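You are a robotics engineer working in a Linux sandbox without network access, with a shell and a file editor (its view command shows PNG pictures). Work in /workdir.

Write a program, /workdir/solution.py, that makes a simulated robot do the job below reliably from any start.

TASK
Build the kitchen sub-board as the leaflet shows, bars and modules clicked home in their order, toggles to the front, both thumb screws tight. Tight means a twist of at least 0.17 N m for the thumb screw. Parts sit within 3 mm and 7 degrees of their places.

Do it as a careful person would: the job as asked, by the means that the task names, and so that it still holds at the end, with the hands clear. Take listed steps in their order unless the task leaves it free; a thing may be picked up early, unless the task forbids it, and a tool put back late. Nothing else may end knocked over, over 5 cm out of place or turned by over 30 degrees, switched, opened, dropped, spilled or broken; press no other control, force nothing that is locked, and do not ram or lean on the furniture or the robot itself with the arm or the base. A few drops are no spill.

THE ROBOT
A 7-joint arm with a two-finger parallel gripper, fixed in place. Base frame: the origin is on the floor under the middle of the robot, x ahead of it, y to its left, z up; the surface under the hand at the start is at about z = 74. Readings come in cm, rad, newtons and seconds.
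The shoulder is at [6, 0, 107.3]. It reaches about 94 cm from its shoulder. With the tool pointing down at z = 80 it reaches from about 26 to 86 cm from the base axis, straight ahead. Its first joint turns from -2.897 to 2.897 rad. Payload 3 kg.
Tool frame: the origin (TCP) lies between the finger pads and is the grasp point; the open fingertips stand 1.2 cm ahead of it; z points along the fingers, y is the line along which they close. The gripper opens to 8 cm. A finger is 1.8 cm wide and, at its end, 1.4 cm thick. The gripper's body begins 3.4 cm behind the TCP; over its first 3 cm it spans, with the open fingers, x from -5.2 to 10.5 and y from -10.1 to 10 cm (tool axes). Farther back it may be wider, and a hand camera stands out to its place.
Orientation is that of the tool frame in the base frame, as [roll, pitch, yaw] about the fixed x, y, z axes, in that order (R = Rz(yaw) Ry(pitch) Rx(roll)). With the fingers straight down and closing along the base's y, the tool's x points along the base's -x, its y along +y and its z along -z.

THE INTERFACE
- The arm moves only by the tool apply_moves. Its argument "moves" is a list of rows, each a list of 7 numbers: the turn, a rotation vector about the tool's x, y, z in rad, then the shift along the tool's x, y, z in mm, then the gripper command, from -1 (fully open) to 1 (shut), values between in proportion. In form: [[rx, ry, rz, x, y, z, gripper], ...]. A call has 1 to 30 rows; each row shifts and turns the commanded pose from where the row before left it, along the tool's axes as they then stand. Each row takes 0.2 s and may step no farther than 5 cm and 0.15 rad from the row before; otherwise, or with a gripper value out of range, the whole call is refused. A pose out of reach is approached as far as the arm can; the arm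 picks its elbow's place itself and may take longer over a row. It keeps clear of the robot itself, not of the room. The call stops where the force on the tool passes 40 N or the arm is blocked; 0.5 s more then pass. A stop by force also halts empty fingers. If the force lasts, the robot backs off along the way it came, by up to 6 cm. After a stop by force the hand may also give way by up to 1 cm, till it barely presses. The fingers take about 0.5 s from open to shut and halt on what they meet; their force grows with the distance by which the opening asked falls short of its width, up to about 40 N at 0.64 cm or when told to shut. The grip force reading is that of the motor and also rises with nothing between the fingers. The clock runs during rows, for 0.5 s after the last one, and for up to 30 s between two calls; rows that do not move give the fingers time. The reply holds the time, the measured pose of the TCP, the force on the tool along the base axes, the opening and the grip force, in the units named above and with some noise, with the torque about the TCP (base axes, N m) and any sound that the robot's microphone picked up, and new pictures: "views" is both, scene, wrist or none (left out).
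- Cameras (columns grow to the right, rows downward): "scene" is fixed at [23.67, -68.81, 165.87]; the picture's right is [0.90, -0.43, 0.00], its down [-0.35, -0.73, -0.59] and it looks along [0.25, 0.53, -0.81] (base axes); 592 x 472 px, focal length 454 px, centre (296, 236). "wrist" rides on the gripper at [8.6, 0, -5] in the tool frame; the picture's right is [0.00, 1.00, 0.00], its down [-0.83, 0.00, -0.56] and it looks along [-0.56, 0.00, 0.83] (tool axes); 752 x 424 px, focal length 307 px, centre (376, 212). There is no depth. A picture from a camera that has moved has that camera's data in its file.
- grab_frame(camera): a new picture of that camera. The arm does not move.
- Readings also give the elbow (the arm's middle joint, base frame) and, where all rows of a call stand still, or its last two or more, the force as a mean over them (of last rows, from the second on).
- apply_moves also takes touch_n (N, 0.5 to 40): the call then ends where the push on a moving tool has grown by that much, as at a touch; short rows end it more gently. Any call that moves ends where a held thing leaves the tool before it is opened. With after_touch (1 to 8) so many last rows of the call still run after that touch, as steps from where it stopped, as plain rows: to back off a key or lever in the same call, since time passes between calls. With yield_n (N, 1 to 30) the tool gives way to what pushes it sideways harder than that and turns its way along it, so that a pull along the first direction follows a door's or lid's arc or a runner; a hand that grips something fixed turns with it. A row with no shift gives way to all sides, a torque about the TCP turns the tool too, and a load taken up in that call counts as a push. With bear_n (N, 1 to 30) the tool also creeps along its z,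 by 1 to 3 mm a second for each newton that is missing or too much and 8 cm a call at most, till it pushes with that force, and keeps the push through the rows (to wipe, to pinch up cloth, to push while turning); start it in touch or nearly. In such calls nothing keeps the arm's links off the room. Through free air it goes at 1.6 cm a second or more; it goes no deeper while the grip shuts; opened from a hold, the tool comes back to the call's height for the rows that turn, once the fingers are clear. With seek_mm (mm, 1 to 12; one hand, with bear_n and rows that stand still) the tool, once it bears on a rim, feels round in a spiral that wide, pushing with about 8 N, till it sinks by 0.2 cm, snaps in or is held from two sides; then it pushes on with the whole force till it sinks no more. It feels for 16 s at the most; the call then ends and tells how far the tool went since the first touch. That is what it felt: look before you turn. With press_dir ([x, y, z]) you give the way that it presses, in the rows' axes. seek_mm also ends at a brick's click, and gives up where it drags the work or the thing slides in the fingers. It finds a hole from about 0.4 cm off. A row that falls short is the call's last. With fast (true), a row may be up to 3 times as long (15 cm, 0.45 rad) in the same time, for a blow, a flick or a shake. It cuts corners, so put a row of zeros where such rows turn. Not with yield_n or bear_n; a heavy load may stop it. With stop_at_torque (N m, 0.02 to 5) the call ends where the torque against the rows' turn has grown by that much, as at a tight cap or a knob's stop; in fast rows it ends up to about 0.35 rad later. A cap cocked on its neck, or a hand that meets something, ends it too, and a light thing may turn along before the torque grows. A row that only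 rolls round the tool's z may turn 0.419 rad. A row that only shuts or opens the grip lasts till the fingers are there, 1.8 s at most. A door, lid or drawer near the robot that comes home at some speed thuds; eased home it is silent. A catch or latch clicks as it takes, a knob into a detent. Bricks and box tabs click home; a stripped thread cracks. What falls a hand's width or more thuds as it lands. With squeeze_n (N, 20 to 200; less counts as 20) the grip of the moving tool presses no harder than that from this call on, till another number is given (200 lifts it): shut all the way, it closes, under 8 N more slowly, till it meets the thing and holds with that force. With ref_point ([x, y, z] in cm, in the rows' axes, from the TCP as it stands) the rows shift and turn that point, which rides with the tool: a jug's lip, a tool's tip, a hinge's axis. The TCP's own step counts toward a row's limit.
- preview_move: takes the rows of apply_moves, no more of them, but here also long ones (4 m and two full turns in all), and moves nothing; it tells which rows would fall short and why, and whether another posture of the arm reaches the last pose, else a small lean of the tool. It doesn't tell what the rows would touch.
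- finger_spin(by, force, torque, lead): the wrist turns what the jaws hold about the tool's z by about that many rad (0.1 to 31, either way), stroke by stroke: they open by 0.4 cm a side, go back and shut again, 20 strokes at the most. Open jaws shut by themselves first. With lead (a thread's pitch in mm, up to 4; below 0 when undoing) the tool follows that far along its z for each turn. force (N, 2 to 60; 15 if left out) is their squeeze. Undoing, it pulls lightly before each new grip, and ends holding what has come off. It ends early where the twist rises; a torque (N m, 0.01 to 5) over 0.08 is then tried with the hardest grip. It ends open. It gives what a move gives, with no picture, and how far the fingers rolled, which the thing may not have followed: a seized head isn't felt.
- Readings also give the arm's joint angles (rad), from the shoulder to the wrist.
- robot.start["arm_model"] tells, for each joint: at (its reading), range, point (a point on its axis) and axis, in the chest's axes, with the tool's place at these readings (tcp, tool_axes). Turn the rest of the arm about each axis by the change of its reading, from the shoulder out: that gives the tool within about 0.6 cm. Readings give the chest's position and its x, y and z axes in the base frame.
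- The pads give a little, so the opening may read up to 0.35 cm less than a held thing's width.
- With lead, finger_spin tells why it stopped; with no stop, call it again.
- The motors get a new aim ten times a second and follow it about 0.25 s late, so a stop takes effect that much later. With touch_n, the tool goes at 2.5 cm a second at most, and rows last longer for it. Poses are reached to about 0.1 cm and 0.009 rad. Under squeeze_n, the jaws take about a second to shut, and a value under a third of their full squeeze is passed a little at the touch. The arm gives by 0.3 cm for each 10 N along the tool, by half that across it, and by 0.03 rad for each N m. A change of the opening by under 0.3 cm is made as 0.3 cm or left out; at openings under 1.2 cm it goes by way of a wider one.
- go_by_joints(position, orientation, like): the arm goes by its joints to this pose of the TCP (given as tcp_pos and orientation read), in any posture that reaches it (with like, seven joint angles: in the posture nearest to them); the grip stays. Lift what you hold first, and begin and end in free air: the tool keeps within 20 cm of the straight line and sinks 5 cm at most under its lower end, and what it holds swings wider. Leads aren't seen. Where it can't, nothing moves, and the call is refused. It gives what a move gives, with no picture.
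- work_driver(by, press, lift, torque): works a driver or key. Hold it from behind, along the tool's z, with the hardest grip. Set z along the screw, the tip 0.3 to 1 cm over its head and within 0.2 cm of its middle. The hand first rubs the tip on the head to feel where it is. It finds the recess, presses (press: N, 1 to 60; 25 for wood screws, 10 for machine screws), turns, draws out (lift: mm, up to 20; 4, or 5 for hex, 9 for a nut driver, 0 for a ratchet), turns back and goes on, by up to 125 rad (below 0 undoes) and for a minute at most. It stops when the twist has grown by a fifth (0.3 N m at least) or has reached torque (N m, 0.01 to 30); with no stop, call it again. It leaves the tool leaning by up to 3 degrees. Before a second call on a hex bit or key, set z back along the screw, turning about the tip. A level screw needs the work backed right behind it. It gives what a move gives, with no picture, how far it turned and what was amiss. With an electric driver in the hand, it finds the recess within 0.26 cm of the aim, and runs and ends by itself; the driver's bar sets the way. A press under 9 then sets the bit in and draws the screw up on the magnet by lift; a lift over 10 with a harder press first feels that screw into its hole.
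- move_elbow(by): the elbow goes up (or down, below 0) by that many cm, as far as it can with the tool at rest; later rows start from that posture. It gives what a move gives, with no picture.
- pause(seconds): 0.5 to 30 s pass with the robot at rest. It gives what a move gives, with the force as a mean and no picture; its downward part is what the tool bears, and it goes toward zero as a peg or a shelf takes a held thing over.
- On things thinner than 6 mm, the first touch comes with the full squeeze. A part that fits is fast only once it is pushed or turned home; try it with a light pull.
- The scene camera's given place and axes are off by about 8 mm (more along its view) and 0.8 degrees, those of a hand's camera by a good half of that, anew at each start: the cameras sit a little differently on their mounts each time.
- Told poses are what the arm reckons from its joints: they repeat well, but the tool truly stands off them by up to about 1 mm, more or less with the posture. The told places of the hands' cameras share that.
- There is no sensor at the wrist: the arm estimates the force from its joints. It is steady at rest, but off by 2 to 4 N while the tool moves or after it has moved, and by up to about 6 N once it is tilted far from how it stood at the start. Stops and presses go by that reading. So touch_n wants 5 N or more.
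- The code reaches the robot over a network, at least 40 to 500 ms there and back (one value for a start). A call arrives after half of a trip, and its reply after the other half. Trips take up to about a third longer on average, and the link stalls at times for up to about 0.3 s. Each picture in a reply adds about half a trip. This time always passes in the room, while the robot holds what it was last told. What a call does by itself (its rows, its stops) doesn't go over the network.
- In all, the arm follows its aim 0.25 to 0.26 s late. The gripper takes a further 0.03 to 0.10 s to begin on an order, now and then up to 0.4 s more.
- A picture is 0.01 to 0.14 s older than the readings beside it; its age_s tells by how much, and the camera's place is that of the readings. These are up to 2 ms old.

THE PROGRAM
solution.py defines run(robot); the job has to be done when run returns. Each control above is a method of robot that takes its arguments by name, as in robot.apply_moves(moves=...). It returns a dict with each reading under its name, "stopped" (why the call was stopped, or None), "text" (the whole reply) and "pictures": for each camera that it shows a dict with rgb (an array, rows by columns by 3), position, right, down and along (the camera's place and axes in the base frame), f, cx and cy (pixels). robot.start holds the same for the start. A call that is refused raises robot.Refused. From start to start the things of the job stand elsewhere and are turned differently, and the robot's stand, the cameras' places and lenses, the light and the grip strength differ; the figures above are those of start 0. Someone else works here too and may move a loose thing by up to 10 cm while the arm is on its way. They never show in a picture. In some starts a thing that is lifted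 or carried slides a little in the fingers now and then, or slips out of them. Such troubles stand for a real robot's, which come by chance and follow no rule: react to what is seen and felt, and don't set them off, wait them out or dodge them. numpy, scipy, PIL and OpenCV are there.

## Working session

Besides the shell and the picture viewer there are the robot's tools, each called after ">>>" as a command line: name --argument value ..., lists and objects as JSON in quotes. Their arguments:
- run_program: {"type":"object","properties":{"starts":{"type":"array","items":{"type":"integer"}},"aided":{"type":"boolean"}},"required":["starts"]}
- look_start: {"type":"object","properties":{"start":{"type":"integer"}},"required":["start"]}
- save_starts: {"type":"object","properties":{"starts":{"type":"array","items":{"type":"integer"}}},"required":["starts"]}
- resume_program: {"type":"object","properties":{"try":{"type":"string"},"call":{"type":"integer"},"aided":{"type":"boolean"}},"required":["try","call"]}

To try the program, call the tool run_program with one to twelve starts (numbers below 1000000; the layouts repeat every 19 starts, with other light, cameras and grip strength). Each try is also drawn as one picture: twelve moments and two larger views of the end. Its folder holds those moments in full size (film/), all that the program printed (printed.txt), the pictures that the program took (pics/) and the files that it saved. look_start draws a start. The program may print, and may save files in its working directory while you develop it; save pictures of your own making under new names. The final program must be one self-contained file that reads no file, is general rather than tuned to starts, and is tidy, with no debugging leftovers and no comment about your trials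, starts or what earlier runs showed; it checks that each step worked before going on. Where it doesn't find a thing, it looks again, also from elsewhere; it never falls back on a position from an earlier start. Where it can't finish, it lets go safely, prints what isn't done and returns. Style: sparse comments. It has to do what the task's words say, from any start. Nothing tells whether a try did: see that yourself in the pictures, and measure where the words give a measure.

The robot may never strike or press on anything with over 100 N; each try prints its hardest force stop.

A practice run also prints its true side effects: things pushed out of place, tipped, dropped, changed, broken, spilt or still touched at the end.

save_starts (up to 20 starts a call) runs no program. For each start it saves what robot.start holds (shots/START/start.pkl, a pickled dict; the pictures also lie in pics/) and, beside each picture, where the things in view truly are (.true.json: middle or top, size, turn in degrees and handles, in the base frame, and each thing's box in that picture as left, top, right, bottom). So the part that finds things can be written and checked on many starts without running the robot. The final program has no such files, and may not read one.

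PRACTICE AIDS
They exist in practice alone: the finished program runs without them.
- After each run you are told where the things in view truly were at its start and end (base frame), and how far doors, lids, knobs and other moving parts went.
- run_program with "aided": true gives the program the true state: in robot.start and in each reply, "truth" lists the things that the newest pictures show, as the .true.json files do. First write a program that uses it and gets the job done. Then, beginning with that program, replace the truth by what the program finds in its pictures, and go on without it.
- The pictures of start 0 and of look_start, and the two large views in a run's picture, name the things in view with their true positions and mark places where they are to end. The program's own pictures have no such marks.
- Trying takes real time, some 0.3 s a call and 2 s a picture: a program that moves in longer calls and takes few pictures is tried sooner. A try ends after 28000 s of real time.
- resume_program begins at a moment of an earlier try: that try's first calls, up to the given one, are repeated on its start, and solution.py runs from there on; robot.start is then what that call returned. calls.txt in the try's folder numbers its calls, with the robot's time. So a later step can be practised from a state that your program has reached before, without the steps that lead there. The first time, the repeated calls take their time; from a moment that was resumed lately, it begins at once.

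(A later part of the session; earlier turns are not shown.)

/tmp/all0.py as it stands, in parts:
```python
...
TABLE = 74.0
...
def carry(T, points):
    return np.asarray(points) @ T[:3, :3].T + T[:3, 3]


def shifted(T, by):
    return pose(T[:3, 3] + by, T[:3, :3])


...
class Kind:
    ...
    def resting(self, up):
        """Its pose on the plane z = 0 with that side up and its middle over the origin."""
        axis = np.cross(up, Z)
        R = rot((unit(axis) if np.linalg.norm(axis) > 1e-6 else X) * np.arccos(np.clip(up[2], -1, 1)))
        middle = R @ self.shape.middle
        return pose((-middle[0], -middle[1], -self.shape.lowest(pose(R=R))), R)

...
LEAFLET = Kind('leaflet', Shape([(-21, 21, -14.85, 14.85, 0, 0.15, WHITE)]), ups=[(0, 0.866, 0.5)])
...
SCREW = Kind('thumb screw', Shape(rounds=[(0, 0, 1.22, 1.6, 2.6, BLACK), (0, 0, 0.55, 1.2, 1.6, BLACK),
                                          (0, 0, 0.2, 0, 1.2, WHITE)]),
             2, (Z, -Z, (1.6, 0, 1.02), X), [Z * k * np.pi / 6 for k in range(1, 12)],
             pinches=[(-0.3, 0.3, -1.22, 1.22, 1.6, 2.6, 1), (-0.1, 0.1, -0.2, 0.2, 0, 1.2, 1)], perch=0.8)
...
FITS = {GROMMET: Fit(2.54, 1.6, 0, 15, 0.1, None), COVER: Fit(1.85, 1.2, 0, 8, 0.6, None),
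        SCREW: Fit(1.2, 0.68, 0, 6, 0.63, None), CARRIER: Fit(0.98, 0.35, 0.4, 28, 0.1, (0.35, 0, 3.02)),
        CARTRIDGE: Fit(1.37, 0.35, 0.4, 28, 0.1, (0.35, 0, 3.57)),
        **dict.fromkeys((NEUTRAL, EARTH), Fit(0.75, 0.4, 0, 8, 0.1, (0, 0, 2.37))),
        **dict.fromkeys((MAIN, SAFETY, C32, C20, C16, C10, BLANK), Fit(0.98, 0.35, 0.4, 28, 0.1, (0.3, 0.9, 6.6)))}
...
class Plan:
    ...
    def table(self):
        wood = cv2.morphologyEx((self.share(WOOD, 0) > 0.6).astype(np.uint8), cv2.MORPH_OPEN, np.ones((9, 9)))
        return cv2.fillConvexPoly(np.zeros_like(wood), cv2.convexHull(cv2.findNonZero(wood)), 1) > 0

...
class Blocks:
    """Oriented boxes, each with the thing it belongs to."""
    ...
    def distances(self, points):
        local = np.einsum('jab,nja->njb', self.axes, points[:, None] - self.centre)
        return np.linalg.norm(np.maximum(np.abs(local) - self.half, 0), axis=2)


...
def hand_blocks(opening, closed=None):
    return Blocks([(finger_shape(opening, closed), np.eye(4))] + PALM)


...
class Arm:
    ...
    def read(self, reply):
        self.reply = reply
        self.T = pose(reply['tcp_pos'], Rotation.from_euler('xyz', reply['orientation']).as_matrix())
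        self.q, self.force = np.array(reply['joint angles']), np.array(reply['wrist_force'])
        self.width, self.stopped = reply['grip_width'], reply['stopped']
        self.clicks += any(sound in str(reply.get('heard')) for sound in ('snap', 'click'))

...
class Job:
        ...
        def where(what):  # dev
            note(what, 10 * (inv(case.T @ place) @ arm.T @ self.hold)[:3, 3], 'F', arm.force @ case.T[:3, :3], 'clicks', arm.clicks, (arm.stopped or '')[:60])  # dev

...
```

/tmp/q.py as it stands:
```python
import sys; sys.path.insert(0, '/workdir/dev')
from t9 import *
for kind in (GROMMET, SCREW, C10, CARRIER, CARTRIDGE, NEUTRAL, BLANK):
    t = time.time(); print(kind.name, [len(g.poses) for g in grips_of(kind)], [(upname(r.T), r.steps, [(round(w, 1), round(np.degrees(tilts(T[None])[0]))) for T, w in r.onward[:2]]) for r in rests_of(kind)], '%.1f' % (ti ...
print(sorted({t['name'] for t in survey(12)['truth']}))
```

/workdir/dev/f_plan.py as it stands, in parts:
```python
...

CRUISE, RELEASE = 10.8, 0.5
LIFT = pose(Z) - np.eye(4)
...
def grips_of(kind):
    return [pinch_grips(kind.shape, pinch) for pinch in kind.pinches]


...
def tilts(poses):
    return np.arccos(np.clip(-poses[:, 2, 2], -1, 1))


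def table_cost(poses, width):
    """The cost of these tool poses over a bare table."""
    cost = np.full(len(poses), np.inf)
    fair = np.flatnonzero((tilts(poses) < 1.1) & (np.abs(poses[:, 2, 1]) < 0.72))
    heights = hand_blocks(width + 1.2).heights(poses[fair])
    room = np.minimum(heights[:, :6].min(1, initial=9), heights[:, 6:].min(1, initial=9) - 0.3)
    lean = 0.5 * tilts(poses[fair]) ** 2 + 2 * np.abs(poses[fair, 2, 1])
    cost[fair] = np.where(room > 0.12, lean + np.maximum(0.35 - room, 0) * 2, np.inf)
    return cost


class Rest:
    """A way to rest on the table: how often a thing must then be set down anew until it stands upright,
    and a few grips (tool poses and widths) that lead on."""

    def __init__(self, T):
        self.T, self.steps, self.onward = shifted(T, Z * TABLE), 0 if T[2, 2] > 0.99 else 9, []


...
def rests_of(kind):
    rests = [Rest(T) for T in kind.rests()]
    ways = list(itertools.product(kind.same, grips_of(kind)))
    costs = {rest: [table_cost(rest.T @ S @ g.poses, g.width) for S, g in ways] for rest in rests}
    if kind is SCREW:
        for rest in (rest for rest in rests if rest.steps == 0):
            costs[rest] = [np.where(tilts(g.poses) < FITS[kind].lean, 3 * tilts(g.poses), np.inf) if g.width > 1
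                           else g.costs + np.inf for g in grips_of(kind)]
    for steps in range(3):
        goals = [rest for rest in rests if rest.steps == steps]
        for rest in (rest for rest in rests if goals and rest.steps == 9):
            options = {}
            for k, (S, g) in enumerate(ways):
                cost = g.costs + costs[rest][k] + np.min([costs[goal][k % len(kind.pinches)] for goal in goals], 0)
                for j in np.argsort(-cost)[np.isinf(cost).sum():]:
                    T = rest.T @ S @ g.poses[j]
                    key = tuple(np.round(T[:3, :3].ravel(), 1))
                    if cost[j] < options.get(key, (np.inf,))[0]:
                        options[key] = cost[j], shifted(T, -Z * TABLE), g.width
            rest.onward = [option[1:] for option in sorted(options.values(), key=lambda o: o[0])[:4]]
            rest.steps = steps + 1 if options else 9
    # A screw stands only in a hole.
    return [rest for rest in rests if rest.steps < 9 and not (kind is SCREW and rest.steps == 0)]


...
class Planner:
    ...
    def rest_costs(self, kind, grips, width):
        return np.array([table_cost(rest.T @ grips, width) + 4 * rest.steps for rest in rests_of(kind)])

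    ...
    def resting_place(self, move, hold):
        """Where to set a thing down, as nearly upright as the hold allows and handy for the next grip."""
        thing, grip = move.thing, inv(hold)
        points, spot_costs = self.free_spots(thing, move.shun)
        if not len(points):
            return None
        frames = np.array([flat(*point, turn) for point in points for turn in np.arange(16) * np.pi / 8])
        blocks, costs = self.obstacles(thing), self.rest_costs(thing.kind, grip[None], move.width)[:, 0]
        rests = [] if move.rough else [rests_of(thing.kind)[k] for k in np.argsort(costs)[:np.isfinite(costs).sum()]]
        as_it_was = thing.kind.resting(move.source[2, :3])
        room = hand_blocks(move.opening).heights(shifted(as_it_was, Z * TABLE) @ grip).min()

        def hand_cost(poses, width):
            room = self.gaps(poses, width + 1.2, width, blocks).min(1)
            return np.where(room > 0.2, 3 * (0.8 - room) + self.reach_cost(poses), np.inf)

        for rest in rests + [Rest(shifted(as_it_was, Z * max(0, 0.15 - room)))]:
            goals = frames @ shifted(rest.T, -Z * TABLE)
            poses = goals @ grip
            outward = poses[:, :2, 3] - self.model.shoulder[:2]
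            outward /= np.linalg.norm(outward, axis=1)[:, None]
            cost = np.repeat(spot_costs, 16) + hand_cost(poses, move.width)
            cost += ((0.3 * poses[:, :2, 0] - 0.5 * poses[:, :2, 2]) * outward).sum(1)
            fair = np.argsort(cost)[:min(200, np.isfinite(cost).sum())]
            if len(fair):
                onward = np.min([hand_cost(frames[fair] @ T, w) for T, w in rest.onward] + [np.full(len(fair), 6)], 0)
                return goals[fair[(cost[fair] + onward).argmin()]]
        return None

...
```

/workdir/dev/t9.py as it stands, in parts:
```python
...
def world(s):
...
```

```bash
cd /workdir/dev; export OMP_NUM_THREADS=1 OPENBLAS_NUM_THREADS=1; python - <<'E'
s = open('f_plan.py').read()
old = s[s.index('def table_cost('):s.index('class Rest:')]
new = '''def table_room(poses, width):
    heights = hand_blocks(width + 1.2).heights(poses)
    return np.minimum(heights[:, :6].min(1, initial=9), heights[:, 6:].min(1, initial=9) - 0.3)


def table_cost(poses, width, least=SKIM):
    """The cost of these tool poses over a bare table."""
    cost = np.full(len(poses), np.inf)
    fair = np.flatnonzero((tilts(poses) < 1.1) & (np.abs(poses[:, 2, 1]) < 0.72))
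    room = table_room(poses[fair], width)
    lean = 0.5 * tilts(poses[fair]) ** 2 + 2 * np.abs(poses[fair, 2, 1])
    cost[fair] = np.where(room > least, lean + 2 * np.maximum(0.35 - room, 0) + 8 * np.maximum(SKIM - room, 0), np.inf)
    return cost


def landing_cost(poses, width):
    """The same for setting down, where a thing may be let go a hair above the table."""
    return table_cost(poses, width, -0.2)


'''
s = s.replace(old, new).replace("CRUISE, RELEASE = 10.8, 0.5", "CRUISE, RELEASE, SKIM = 10.8, 0.5, 0.12")
old = s[s.index("    costs = {rest: [table_cost(rest.T @ S"):s.index("    for steps in range(3):")]
new = '''    landings = {rest: [landing_cost(rest.T @ g.poses, g.width) for g in grips_of(kind)] for rest in rests}
    if kind is SCREW:
        for rest in (rest for rest in rests if rest.steps == 0):
            landings[rest] = [np.where((tilts(g.poses) < FITS[kind].lean) & (g.width > 1), 3 * tilts(g.poses), np.inf)
                              for g in grips_of(kind)]
'''
s = s.replace(old, new)
s = s.replace("""    ways = list(itertools.product(kind.same, grips_of(kind)))
""", "")
s = s.replace("""            for k, (S, g) in enumerate(ways):
                cost = g.costs + costs[rest][k] + np.min([costs[goal][k % len(kind.pinches)] for goal in goals], 0)
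""", """            for S, (k, g) in itertools.product(kind.same, enumerate(grips_of(kind))):
                cost = g.costs + table_cost(rest.T @ S @ g.poses, g.width) + np.min([landings[goal][k] for goal in goals], 0)
""")
s = s.replace("return np.array([table_cost(rest.T @ grips, width) + 4", "return np.array([landing_cost(rest.T @ grips, width) + 4")
s = s.replace("""        as_it_was = thing.kind.resting(move.source[2, :3])
        room = hand_blocks(move.opening).heights(shifted(as_it_was, Z * TABLE) @ grip).min()
""", "")
s = s.replace("""        for rest in rests + [Rest(shifted(as_it_was, Z * max(0, 0.15 - room)))]:
            goals = frames @ shifted(rest.T, -Z * TABLE)
""", """        for rest in rests + [Rest(thing.kind.resting(move.source[2, :3]))]:
            goals = frames @ shifted(rest.T, Z * (max(0, SKIM - table_room(rest.T @ grip, move.width)[0]) - TABLE))
""")
open('f_plan.py', 'w').write(s)
E
python /tmp/q.py | head -7 & python t9.py 0 8 15; wait
```

```text
grommet [19548, 18432, 18888] [('z', 0, []), ('y', 1, [(2.9, 30)])] 1.6
thumb screw [15392, 1972] [('-z', 2, [(0.4, 60), (0.4, 60)]), ('x~', 1, [(2.4, 42), (2.4, 27)]), ('x', 1, [(2.4, 55)])] 1.4
10 A breaker [2036, 3468, 208] [('z', 0, []), ('x', 1, [(4.5, 30), (4.5, 45)]), ('-x', 1, [(4.5, 30), (4.5, 45)]), ('y', 1, [(1.7, 45), (1.7, 45)]), ('-y', 1, [(1.7, 45), (1.7, 45)])] 0.8
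surge carrier [972, 972, 4584, 420] [('z', 0, []), ('x', 1, [(1.8, 45), (1.8, 30)]), ('-x', 1, [(1.8, 45), (1.8, 30)]), ('y', 1, [(1.7, 45), (1.7, 60)]), ('-y', 1, [(1.7, 45), (1.7, 60)]), ('-z', 2, [(1.7, 30), (1.7, 30)])] 1.2
surge cartridge [7236, 6428, 6920] [('z', 0, []), ('x', 1, [(4.5, 30), (4.5, 35)]), ('y', 1, [(1.7, 60), (1.7, 55)]), ('-z', 2, [(1.7, 30), (1.7, 30)])] 0.7
neutral bar [5766, 40, 7752] [('z', 0, []), ('y', 2, [(2.4, 30), (2.4, 30)]), ('x', 1, [(1.4, 60), (1.4, 45)]), ('-z', 2, [(1.4, 45), (1.4, 45)])] 0.9
blank module [2036, 3584, 644] [('z', 0, []), ('x', 1, [(4.5, 30), (4.5, 45)]), ('-x', 1, [(4.5, 30), (4.5, 45)]), ('y', 1, [(1.7, 45), (1.7, 45)]), ('-y', 1, [(1.7, 45), (1.7, 45)]), ('-z', 2, [(1.7, 30), (1.7, 30)])] 0.8
0 nebar: -y>x 2.4 30/60, x>z 1.4 60/30 | eabar: -y>x 2.4 30/60, x>z 1.4 60/30 | suier: x>z 1.8 45/45 | sudge: x>x 4.5 0/0, x>z 4.5 30/60 | blule: x>z 4.5 45/45 19s
8 nebar: -y>x 2.4 30/60, x>z 1.4 60/30 | match: x>x 6.1 15/15, x>z 4.5 45/45 | suier: x>z 1.8 45/45 | sudge: x>x 4.5 15/15, x>z 4.5 55/35 7s
15 suier: x>z 1.8 45/45 | sudge: x>x 4.5 15/15, x>z 4.5 30/60 | blule: x>x 6.1 0/0, x>z 4.5 30/60 | threw: -z>x 0.4 60/30, x>F 2.4 55/35 7s
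```

```bash
cd /workdir; grep -h -E "relook|width|in hand" runs/01[5-9]*/printed.txt runs/020*/printed.txt | cut -c1-110 | awk '!s[$0]++' | head -70; cd dev; python - <<'E'
from t9 import *
out = []
for s in range(19):
    P, case = world(s); L = Blocks([t.body for t in P.things if t.kind is LEAFLET])
    out.append(min(L.distances(carry(case, [(12, 6.2, z) for z in (11.5, 14, 18, 24)]))[:, 0]))
print(np.array(out))
E
```

```text
95 in hand 0.47 [-0.03 -0.09  0.11] [ 0.01 -0.49 -0.01]
97 in hand 0.44 [-0.1  -0.07  0.1 ] [-0.   -0.64 -0.01]
99 in hand 0.47 [-0.13 -0.12  0.13] [ 0.02 -0.78 -0.01]
101 in hand 0.44 [-0.29 -0.06 -0.04] [-0.01  0.21 -0.01]
103 in hand 0.46 [-0.01 -0.1   0.13] [ 0.02 -0.54 -0.01]
105 in hand 0.43 [-0.09 -0.07  0.1 ] [-0.   -0.68 -0.01]
107 in hand 0.45 [-0.14 -0.11  0.11] [ 0.02 -0.67 -0.01]
109 in hand 0.42 [-0.25 -0.07  0.06] [ 0.   -0.52 -0.01]
grip_width: 0.93
87 relook grommet 0.67 [0.19 0.37 0.  ] 0.36
90 relook grommet 0.64 [-0.1   0.02 -0.25] 0.22
91 width 0.96 13.30 off [ 0.22 -0.64 -2.36] [-0.19 -0.23  0.4 ]
97 in hand 0.65 [-1.07 -0.08  0.01] [0.02 0.39 0.01]
108 relook grommet 0.68 [0.04 0.24 0.  ] 1.98
112 relook grommet 0.65 [ 0.02 -0.01 -0.13] 0.24
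113 width 0.96 16.90 off [ 0.7   0.08 -0.8 ] [ 0.02 -0.13  0.19]
119 in hand 0.64 [-0.94 -0.15 -0.03] [ 0.02  0.55 -0.03]
135 relook neutral bar 0.41 [-0.61  0.11  0.  ] 0.08
139 relook neutral bar 0.38 [-0.01  0.01  0.27] 0.03
140 width 0.78 32.20 off [ 0.32  0.58 -0.34] [-0.34  0.28  0.12]
146 in hand 0.61 [-0.01 -0.14 -0.13] [ 0.04 -0.05 -0.04]
157 relook earth bar 0.47 [-0.13  0.01  0.  ] 0.01
161 relook earth bar 0.46 [-0.15 -0.04  0.12] 0.04
162 width 0.78 31.50 off [ 0.26 -0.21 -0.54] [-0.33 -0.12 -0.05]
168 in hand 0.74 [ 0.04 -0.16  0.06] [ 0.03  0.39 -0.04]
177 relook main switch 0.77 [-0.29  0.21 -0.  ] 0.16
181 relook main switch 0.67 [ 0.02  0.1  -0.19] 0.12
182 width 4.48 18.00 off [-0.39 -0.46 -0.09] [-0.07  0.   -0.  ]
188 in hand 0.64 [ 0.14 -0.21 -0.06] [-0.03 -0.02 -0.  ]
201 relook safety switch 0.70 [ 0.02 -0.12 -0.  ] 0.03
205 relook safety switch 0.63 [-0.14  0.14 -0.13] 0.04
206 width 4.48 18.70 off [-0.13 -0.14 -0.38] [-0.04 -0.2   0.06]
211 in hand 0.79 [-0.21 -0.22  0.34] [-0.05 -2.08  0.03]
220 relook safety switch 0.76 [ 0.06 -1.08  0.  ] 0.50
223 relook safety switch 0.62 [-0.03 -0.26  0.48] 0.05
224 width 4.48 18.30 off [ 0.44 -0.11 -0.74] [ 0.09  0.   -0.06]
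230 in hand 0.70 [ 0.09 -0.22 -0.07] [0.01 0.04 0.  ]
135 relook neutral bar 0.42 [-0.65  0.1   0.  ] 0.09
139 relook neutral bar 0.40 [0.03 0.15 0.16] 0.04
141 width 0.78 33.30 off [-0.08  0.26 -0.23] [ 0.19  0.11 -0.26]
147 in hand 0.66 [ 0.63 -0.21  0.19] [ 0.04 -3.17 -0.07]
173 relook earth bar 0.45 [-0.13 -0.12  0.  ] 0.08
177 relook earth bar 0.47 [-0.03 -0.02  0.21] 0.09
179 width 0.78 32.90 off [ 0.27 -0.14 -0.13] [ 0.31  0.11 -0.18]
185 in hand 0.72 [ 0.37 -0.23 -0.08] [ 0.05  0.09 -0.08]
206 relook main switch 0.76 [-0.1   0.35 -0.  ] 0.11
210 relook main switch 0.68 [-0.17  0.09 -0.46] 0.11
212 width 4.48 17.30 off [-0.16  0.22 -0.02] [-0.07 -0.05  0.08]
219 in hand 0.64 [ 0.61 -0.15 -0.25] [-0.08 -0.68  0.04]
231 relook safety switch 0.71 [-0.08  0.31 -0.  ] 0.00
235 relook safety switch 0.66 [-0.07  0.05 -0.08] 0.00
237 width 4.48 17.60 off [-0.53  0.12 -0.54] [-0.    0.08  0.12]
231 relook safety switch 0.38 [ 0.14 -0.29 -0.  ] 0.18
236 relook safety switch 0.27 [ 0.13 -0.59  0.3 ] 0.32
241 width 4.48 22.60 off [-0.88 -0.52  0.03] [0.16 0.08 0.18]
246 in hand 0.49 [-1.58 -0.19  0.58] [ 0.04 -5.74 -0.02]
254 relook safety switch 0.25 [-0.07  0.61  0.  ] 1.02
258 relook safety switch 0.20 [0.2  1.03 0.19] 0.80
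259 width 4.48 23.40 off [-0.06 -0.19  0.34] [ 0.21  0.   -0.09]
266 in hand 0.10 [-0.15 -0.11 -0.09] [-0.01 -0.27  0.  ]
281 relook surge carrier 0.48 [-0.18  0.06 -0.  ] 0.06
285 relook surge carrier 0.43 [ 0.06 -0.04 -0.08] 0.00
286 width 1.78 21.20 off [-1.29  0.4  -1.47] [ 0.16 -0.21  0.15]
291 in hand 0.78 [-0.    0.02  0.16] [ 0.06 -0.09 -0.03]
299 relook surge carrier 0.68 [ 0.71  0.25 -0.  ] 0.35
302 relook surge carrier 0.46 [-0.15 -0.04  0.13] 0.07
303 width 1.78 22.40 off [ 0.28 -0.48 -1.78] [-0.32  0.17  0.05]
310 in hand 0.53 [ 0.27 -0.1   0.06] [ 0.   -0.08  0.02]
325 relook surge cartridge 0.63 [-0.61  0.33 -0.  ] 0.34
329 relook surge cartridge 0.50 [ 0.8  -0.82  0.1 ] 0.68
[17.41 22.41 17.68 19.64 21.08 20.37 16.74 18.73 23.9  12.91 17.04 20.5  17.53 16.07 21.73 22.39 22.36 22.23 17.68]
```

```bash
cd /workdir; tail -n 32 runs/020*/printed.txt | cut -c1-260; echo; cut -c1-220 runs/021*/printed.txt | head -40; grep -h spin runs/02[01]*/calls.txt | cut -c1-330 | head -20; ls runs/020* | head -30
```

```text
52 case 0.54 [ 0.09 -0.29  0.12]
53 over [ 0.21 -0.   21.96] F [-0.35 -0.64 -1.1 ] clicks 0 
54 touch [0.56 0.7  0.47] F [ 0.56 -1.13  1.5 ] clicks 0 stopped in row 17: the force on the tool changed by as much 
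55 press [0.51 1.   0.58] F [ 1.91 -1.2   7.  ] clicks 0 
59 after 0.60 [0.6  1.1  0.64]
59 True [0.  0.  2.9]
61 relook thumb screw 0.66 [ 0.09 -0.39 -0.  ] 0.01
64 relook thumb screw 0.61 [0.04 0.04 0.04] 0.00
65 width 2.38 22.40 off [-0.42 -0.39 -2.2 ] [ 0.03  0.14 -0.08]
70 in hand 0.59 [-0.21 -0.01 -0.03] [0.   0.04 0.  ]
71 over [ 0.16  0.28 16.94] F [ 1.8 -1.9 -2.7] [0.31, 0.09, 0.08] 2.38 None None
72 touch [0.09 0.15 8.34] F [-0.2  1.1 -0.2] [0.04, -0.05, -0.05] 2.38 stopped in row 8: the force on the tool changed by as much as was asked; the commanded pose now lies on the row's line, as far along as the tool got None
73 in hand 0.60 [ 0.15 -0.   -0.07] [-0.    0.03  0.  ]
74 spin [ 0.96 -0.14  5.51] F [0.3 0.7 0.8] [-0.02, -0.07, 0.07] 0.00 the grip shut on nothing None
['mean force: [0.3, 0.65, 0.78]', 'fingers rolled: 3.665', 'strokes: 2', 'stopped: the grip shut on nothing']
77 True [0.  0.  2.9]
79 relook thumb screw 0.67 [ 0.2  -0.36 -0.  ] 0.00
82 relook thumb screw 0.62 [-0.01 -0.12  0.18] 0.02
83 width 2.41 23.70 off [ 0.21 -0.18 -0.45] [0.1  0.09 0.09]
88 in hand 0.66 [-0.38  0.05  0.02] [-0.01  0.08  0.  ]
93 over [ 0.33  0.37 15.11] F [ 0.  -0.7 -0.1] [0.11, 0.01, 0.13] 2.41 None None
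94 touch [-0.16  0.16  4.91] F [-0.7 -0.7 -0.1] [0.07, -0.21, 0.09] 2.41 stopped in row 9: the force on the tool changed by as much as was asked; the commanded pose now lies on the row's line, as far along as the tool got None
95 in hand 0.74 [0.09 0.01 0.09] [-0.    0.44  0.  ]
96 spin [0.19 0.72 3.03] F [-1.4 -1.4  1.4] [0.18, -0.21, 0.06] 3.81 None None
['mean force: [-0.92, -0.66, 0.17]', 'fingers rolled: 12.008', 'strokes: 5']
97 spin [-0.61 -0.02  0.03] F [-0.3  1.8 -1.5] [-0.12, -0.13, 0.09] 3.81 None None
['mean force: [-0.36, 1.74, -1.47]', 'fingers rolled: 12.008', 'strokes: 5']
98 spin [-0.89  0.01 -2.07] F [-0.9 -0.2  1. ] [0.11, -0.18, -0.04] 3.84 None None
['mean force: [-1.12, -0.38, 0.42]', 'fingers rolled: 12.008', 'strokes: 6']
99 spin [ 0.    0.55 -2.57] F [-2.2  0.1 -1.5] [0.01, -0.27, -0.05] 3.81 the twist at the wrist rose to the torque asked for None
['mean force: [-2.07, -0.09, -1.48]', 'fingers rolled: 1.885', 'strokes: 3', 'stopped: the twist at the wrist rose to the torque asked for']
102 real 212s

72 touch [ 0.02 -0.2   8.64] F [ 0.7  1.8 -0.9] -0.09 2.38 stopped in row 8: the force on the tool changed by None None
73 seek [-0.41 -0.2   5.03] F [0.  0.5 0. ] 0.00 2.38 stopped in row 2: it sank and bears again, or is h None None
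[]
75 spin [ 0.58 -0.39  2.23] F [-1.4  0.6 -0.8] 0.04 3.81  None 19.37
76 spin [ 0.6  -0.56  0.14] F [ 0.1 -0.2 -1.6] -0.06 3.81  None 15.71
77 spin [-0.48 -0.07 -0.57] F [0.  1.  0.1] -0.03 3.81 the twist at the wrist rose to the torque asked fo None 3.21
[]
79 0.20 [-0.36 -0.   -0.57] F [-0.2  0.8  0.4] 0.03 3.77 the twist at the wrist rose to the torque asked fo None 0.04
[]
81 0.25 [-0.41 -0.01 -0.57] F [-0.1 -0.3  0.3] 0.06 3.77 the twist at the wrist rose to the torque asked fo None 0.04
[]
83 0.30 [-0.49  0.23 -0.57] F [ 0.1  0.8 -0.5] -0.02 3.77 the twist at the wrist rose to the torque asked fo None 0.02
[]
85 0.40 [-0.56  0.74 -0.47] F [-0.4 -0.5 -0.6] 0.03 3.77 the twist at the wrist rose to the torque asked fo None 0.30
[]
87 0.50 [ 1.34  0.54 -0.16] F [-0.1 -2.3 -0.7] 0.00 2.38 the force on the tool passed its limit at 40 N (th None 1.40
[]
89 0.70 [-0.01 -0.42 -0.27] F [-0.3 -1.9 -0.7] -0.06 3.20 the force on the tool passed its limit at 40 N (th None 1.05
[]
91 1.00 [1.   0.14 0.33] F [-0.9 -1.1  1.7] -0.03 3.77  None 2.01
[]
92 real 114s
74 206.7 s finger_spin
96 280.2 s finger_spin
97 329.9 s finger_spin
98 380.3 s finger_spin
99 396.3 s finger_spin
75 252.3 s finger_spin
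76 313.2 s finger_spin
77 346.2 s finger_spin
79 357.5 s finger_spin
81 369.3 s finger_spin
83 380.6 s finger_spin
85 392.7 s finger_spin
87 400.1 s finger_spin
89 411.4 s finger_spin
91 426.8 s finger_spin
calls.txt
checkpoints.txt
ck41.pkl
ck59.pkl
ck71.pkl
ck93.pkl
film
film.png
pics
printed.txt
solution.py
v0046_grasp.pkl
v0052_hand.pkl
v0059_after.pkl
v0064_grasp.pkl
v0070_hand.pkl
v0073_hand.pkl
v0077_after.pkl
v0082_grasp.pkl
v0088_hand.pkl
v0095_hand.pkl
v0102_after.pkl
```

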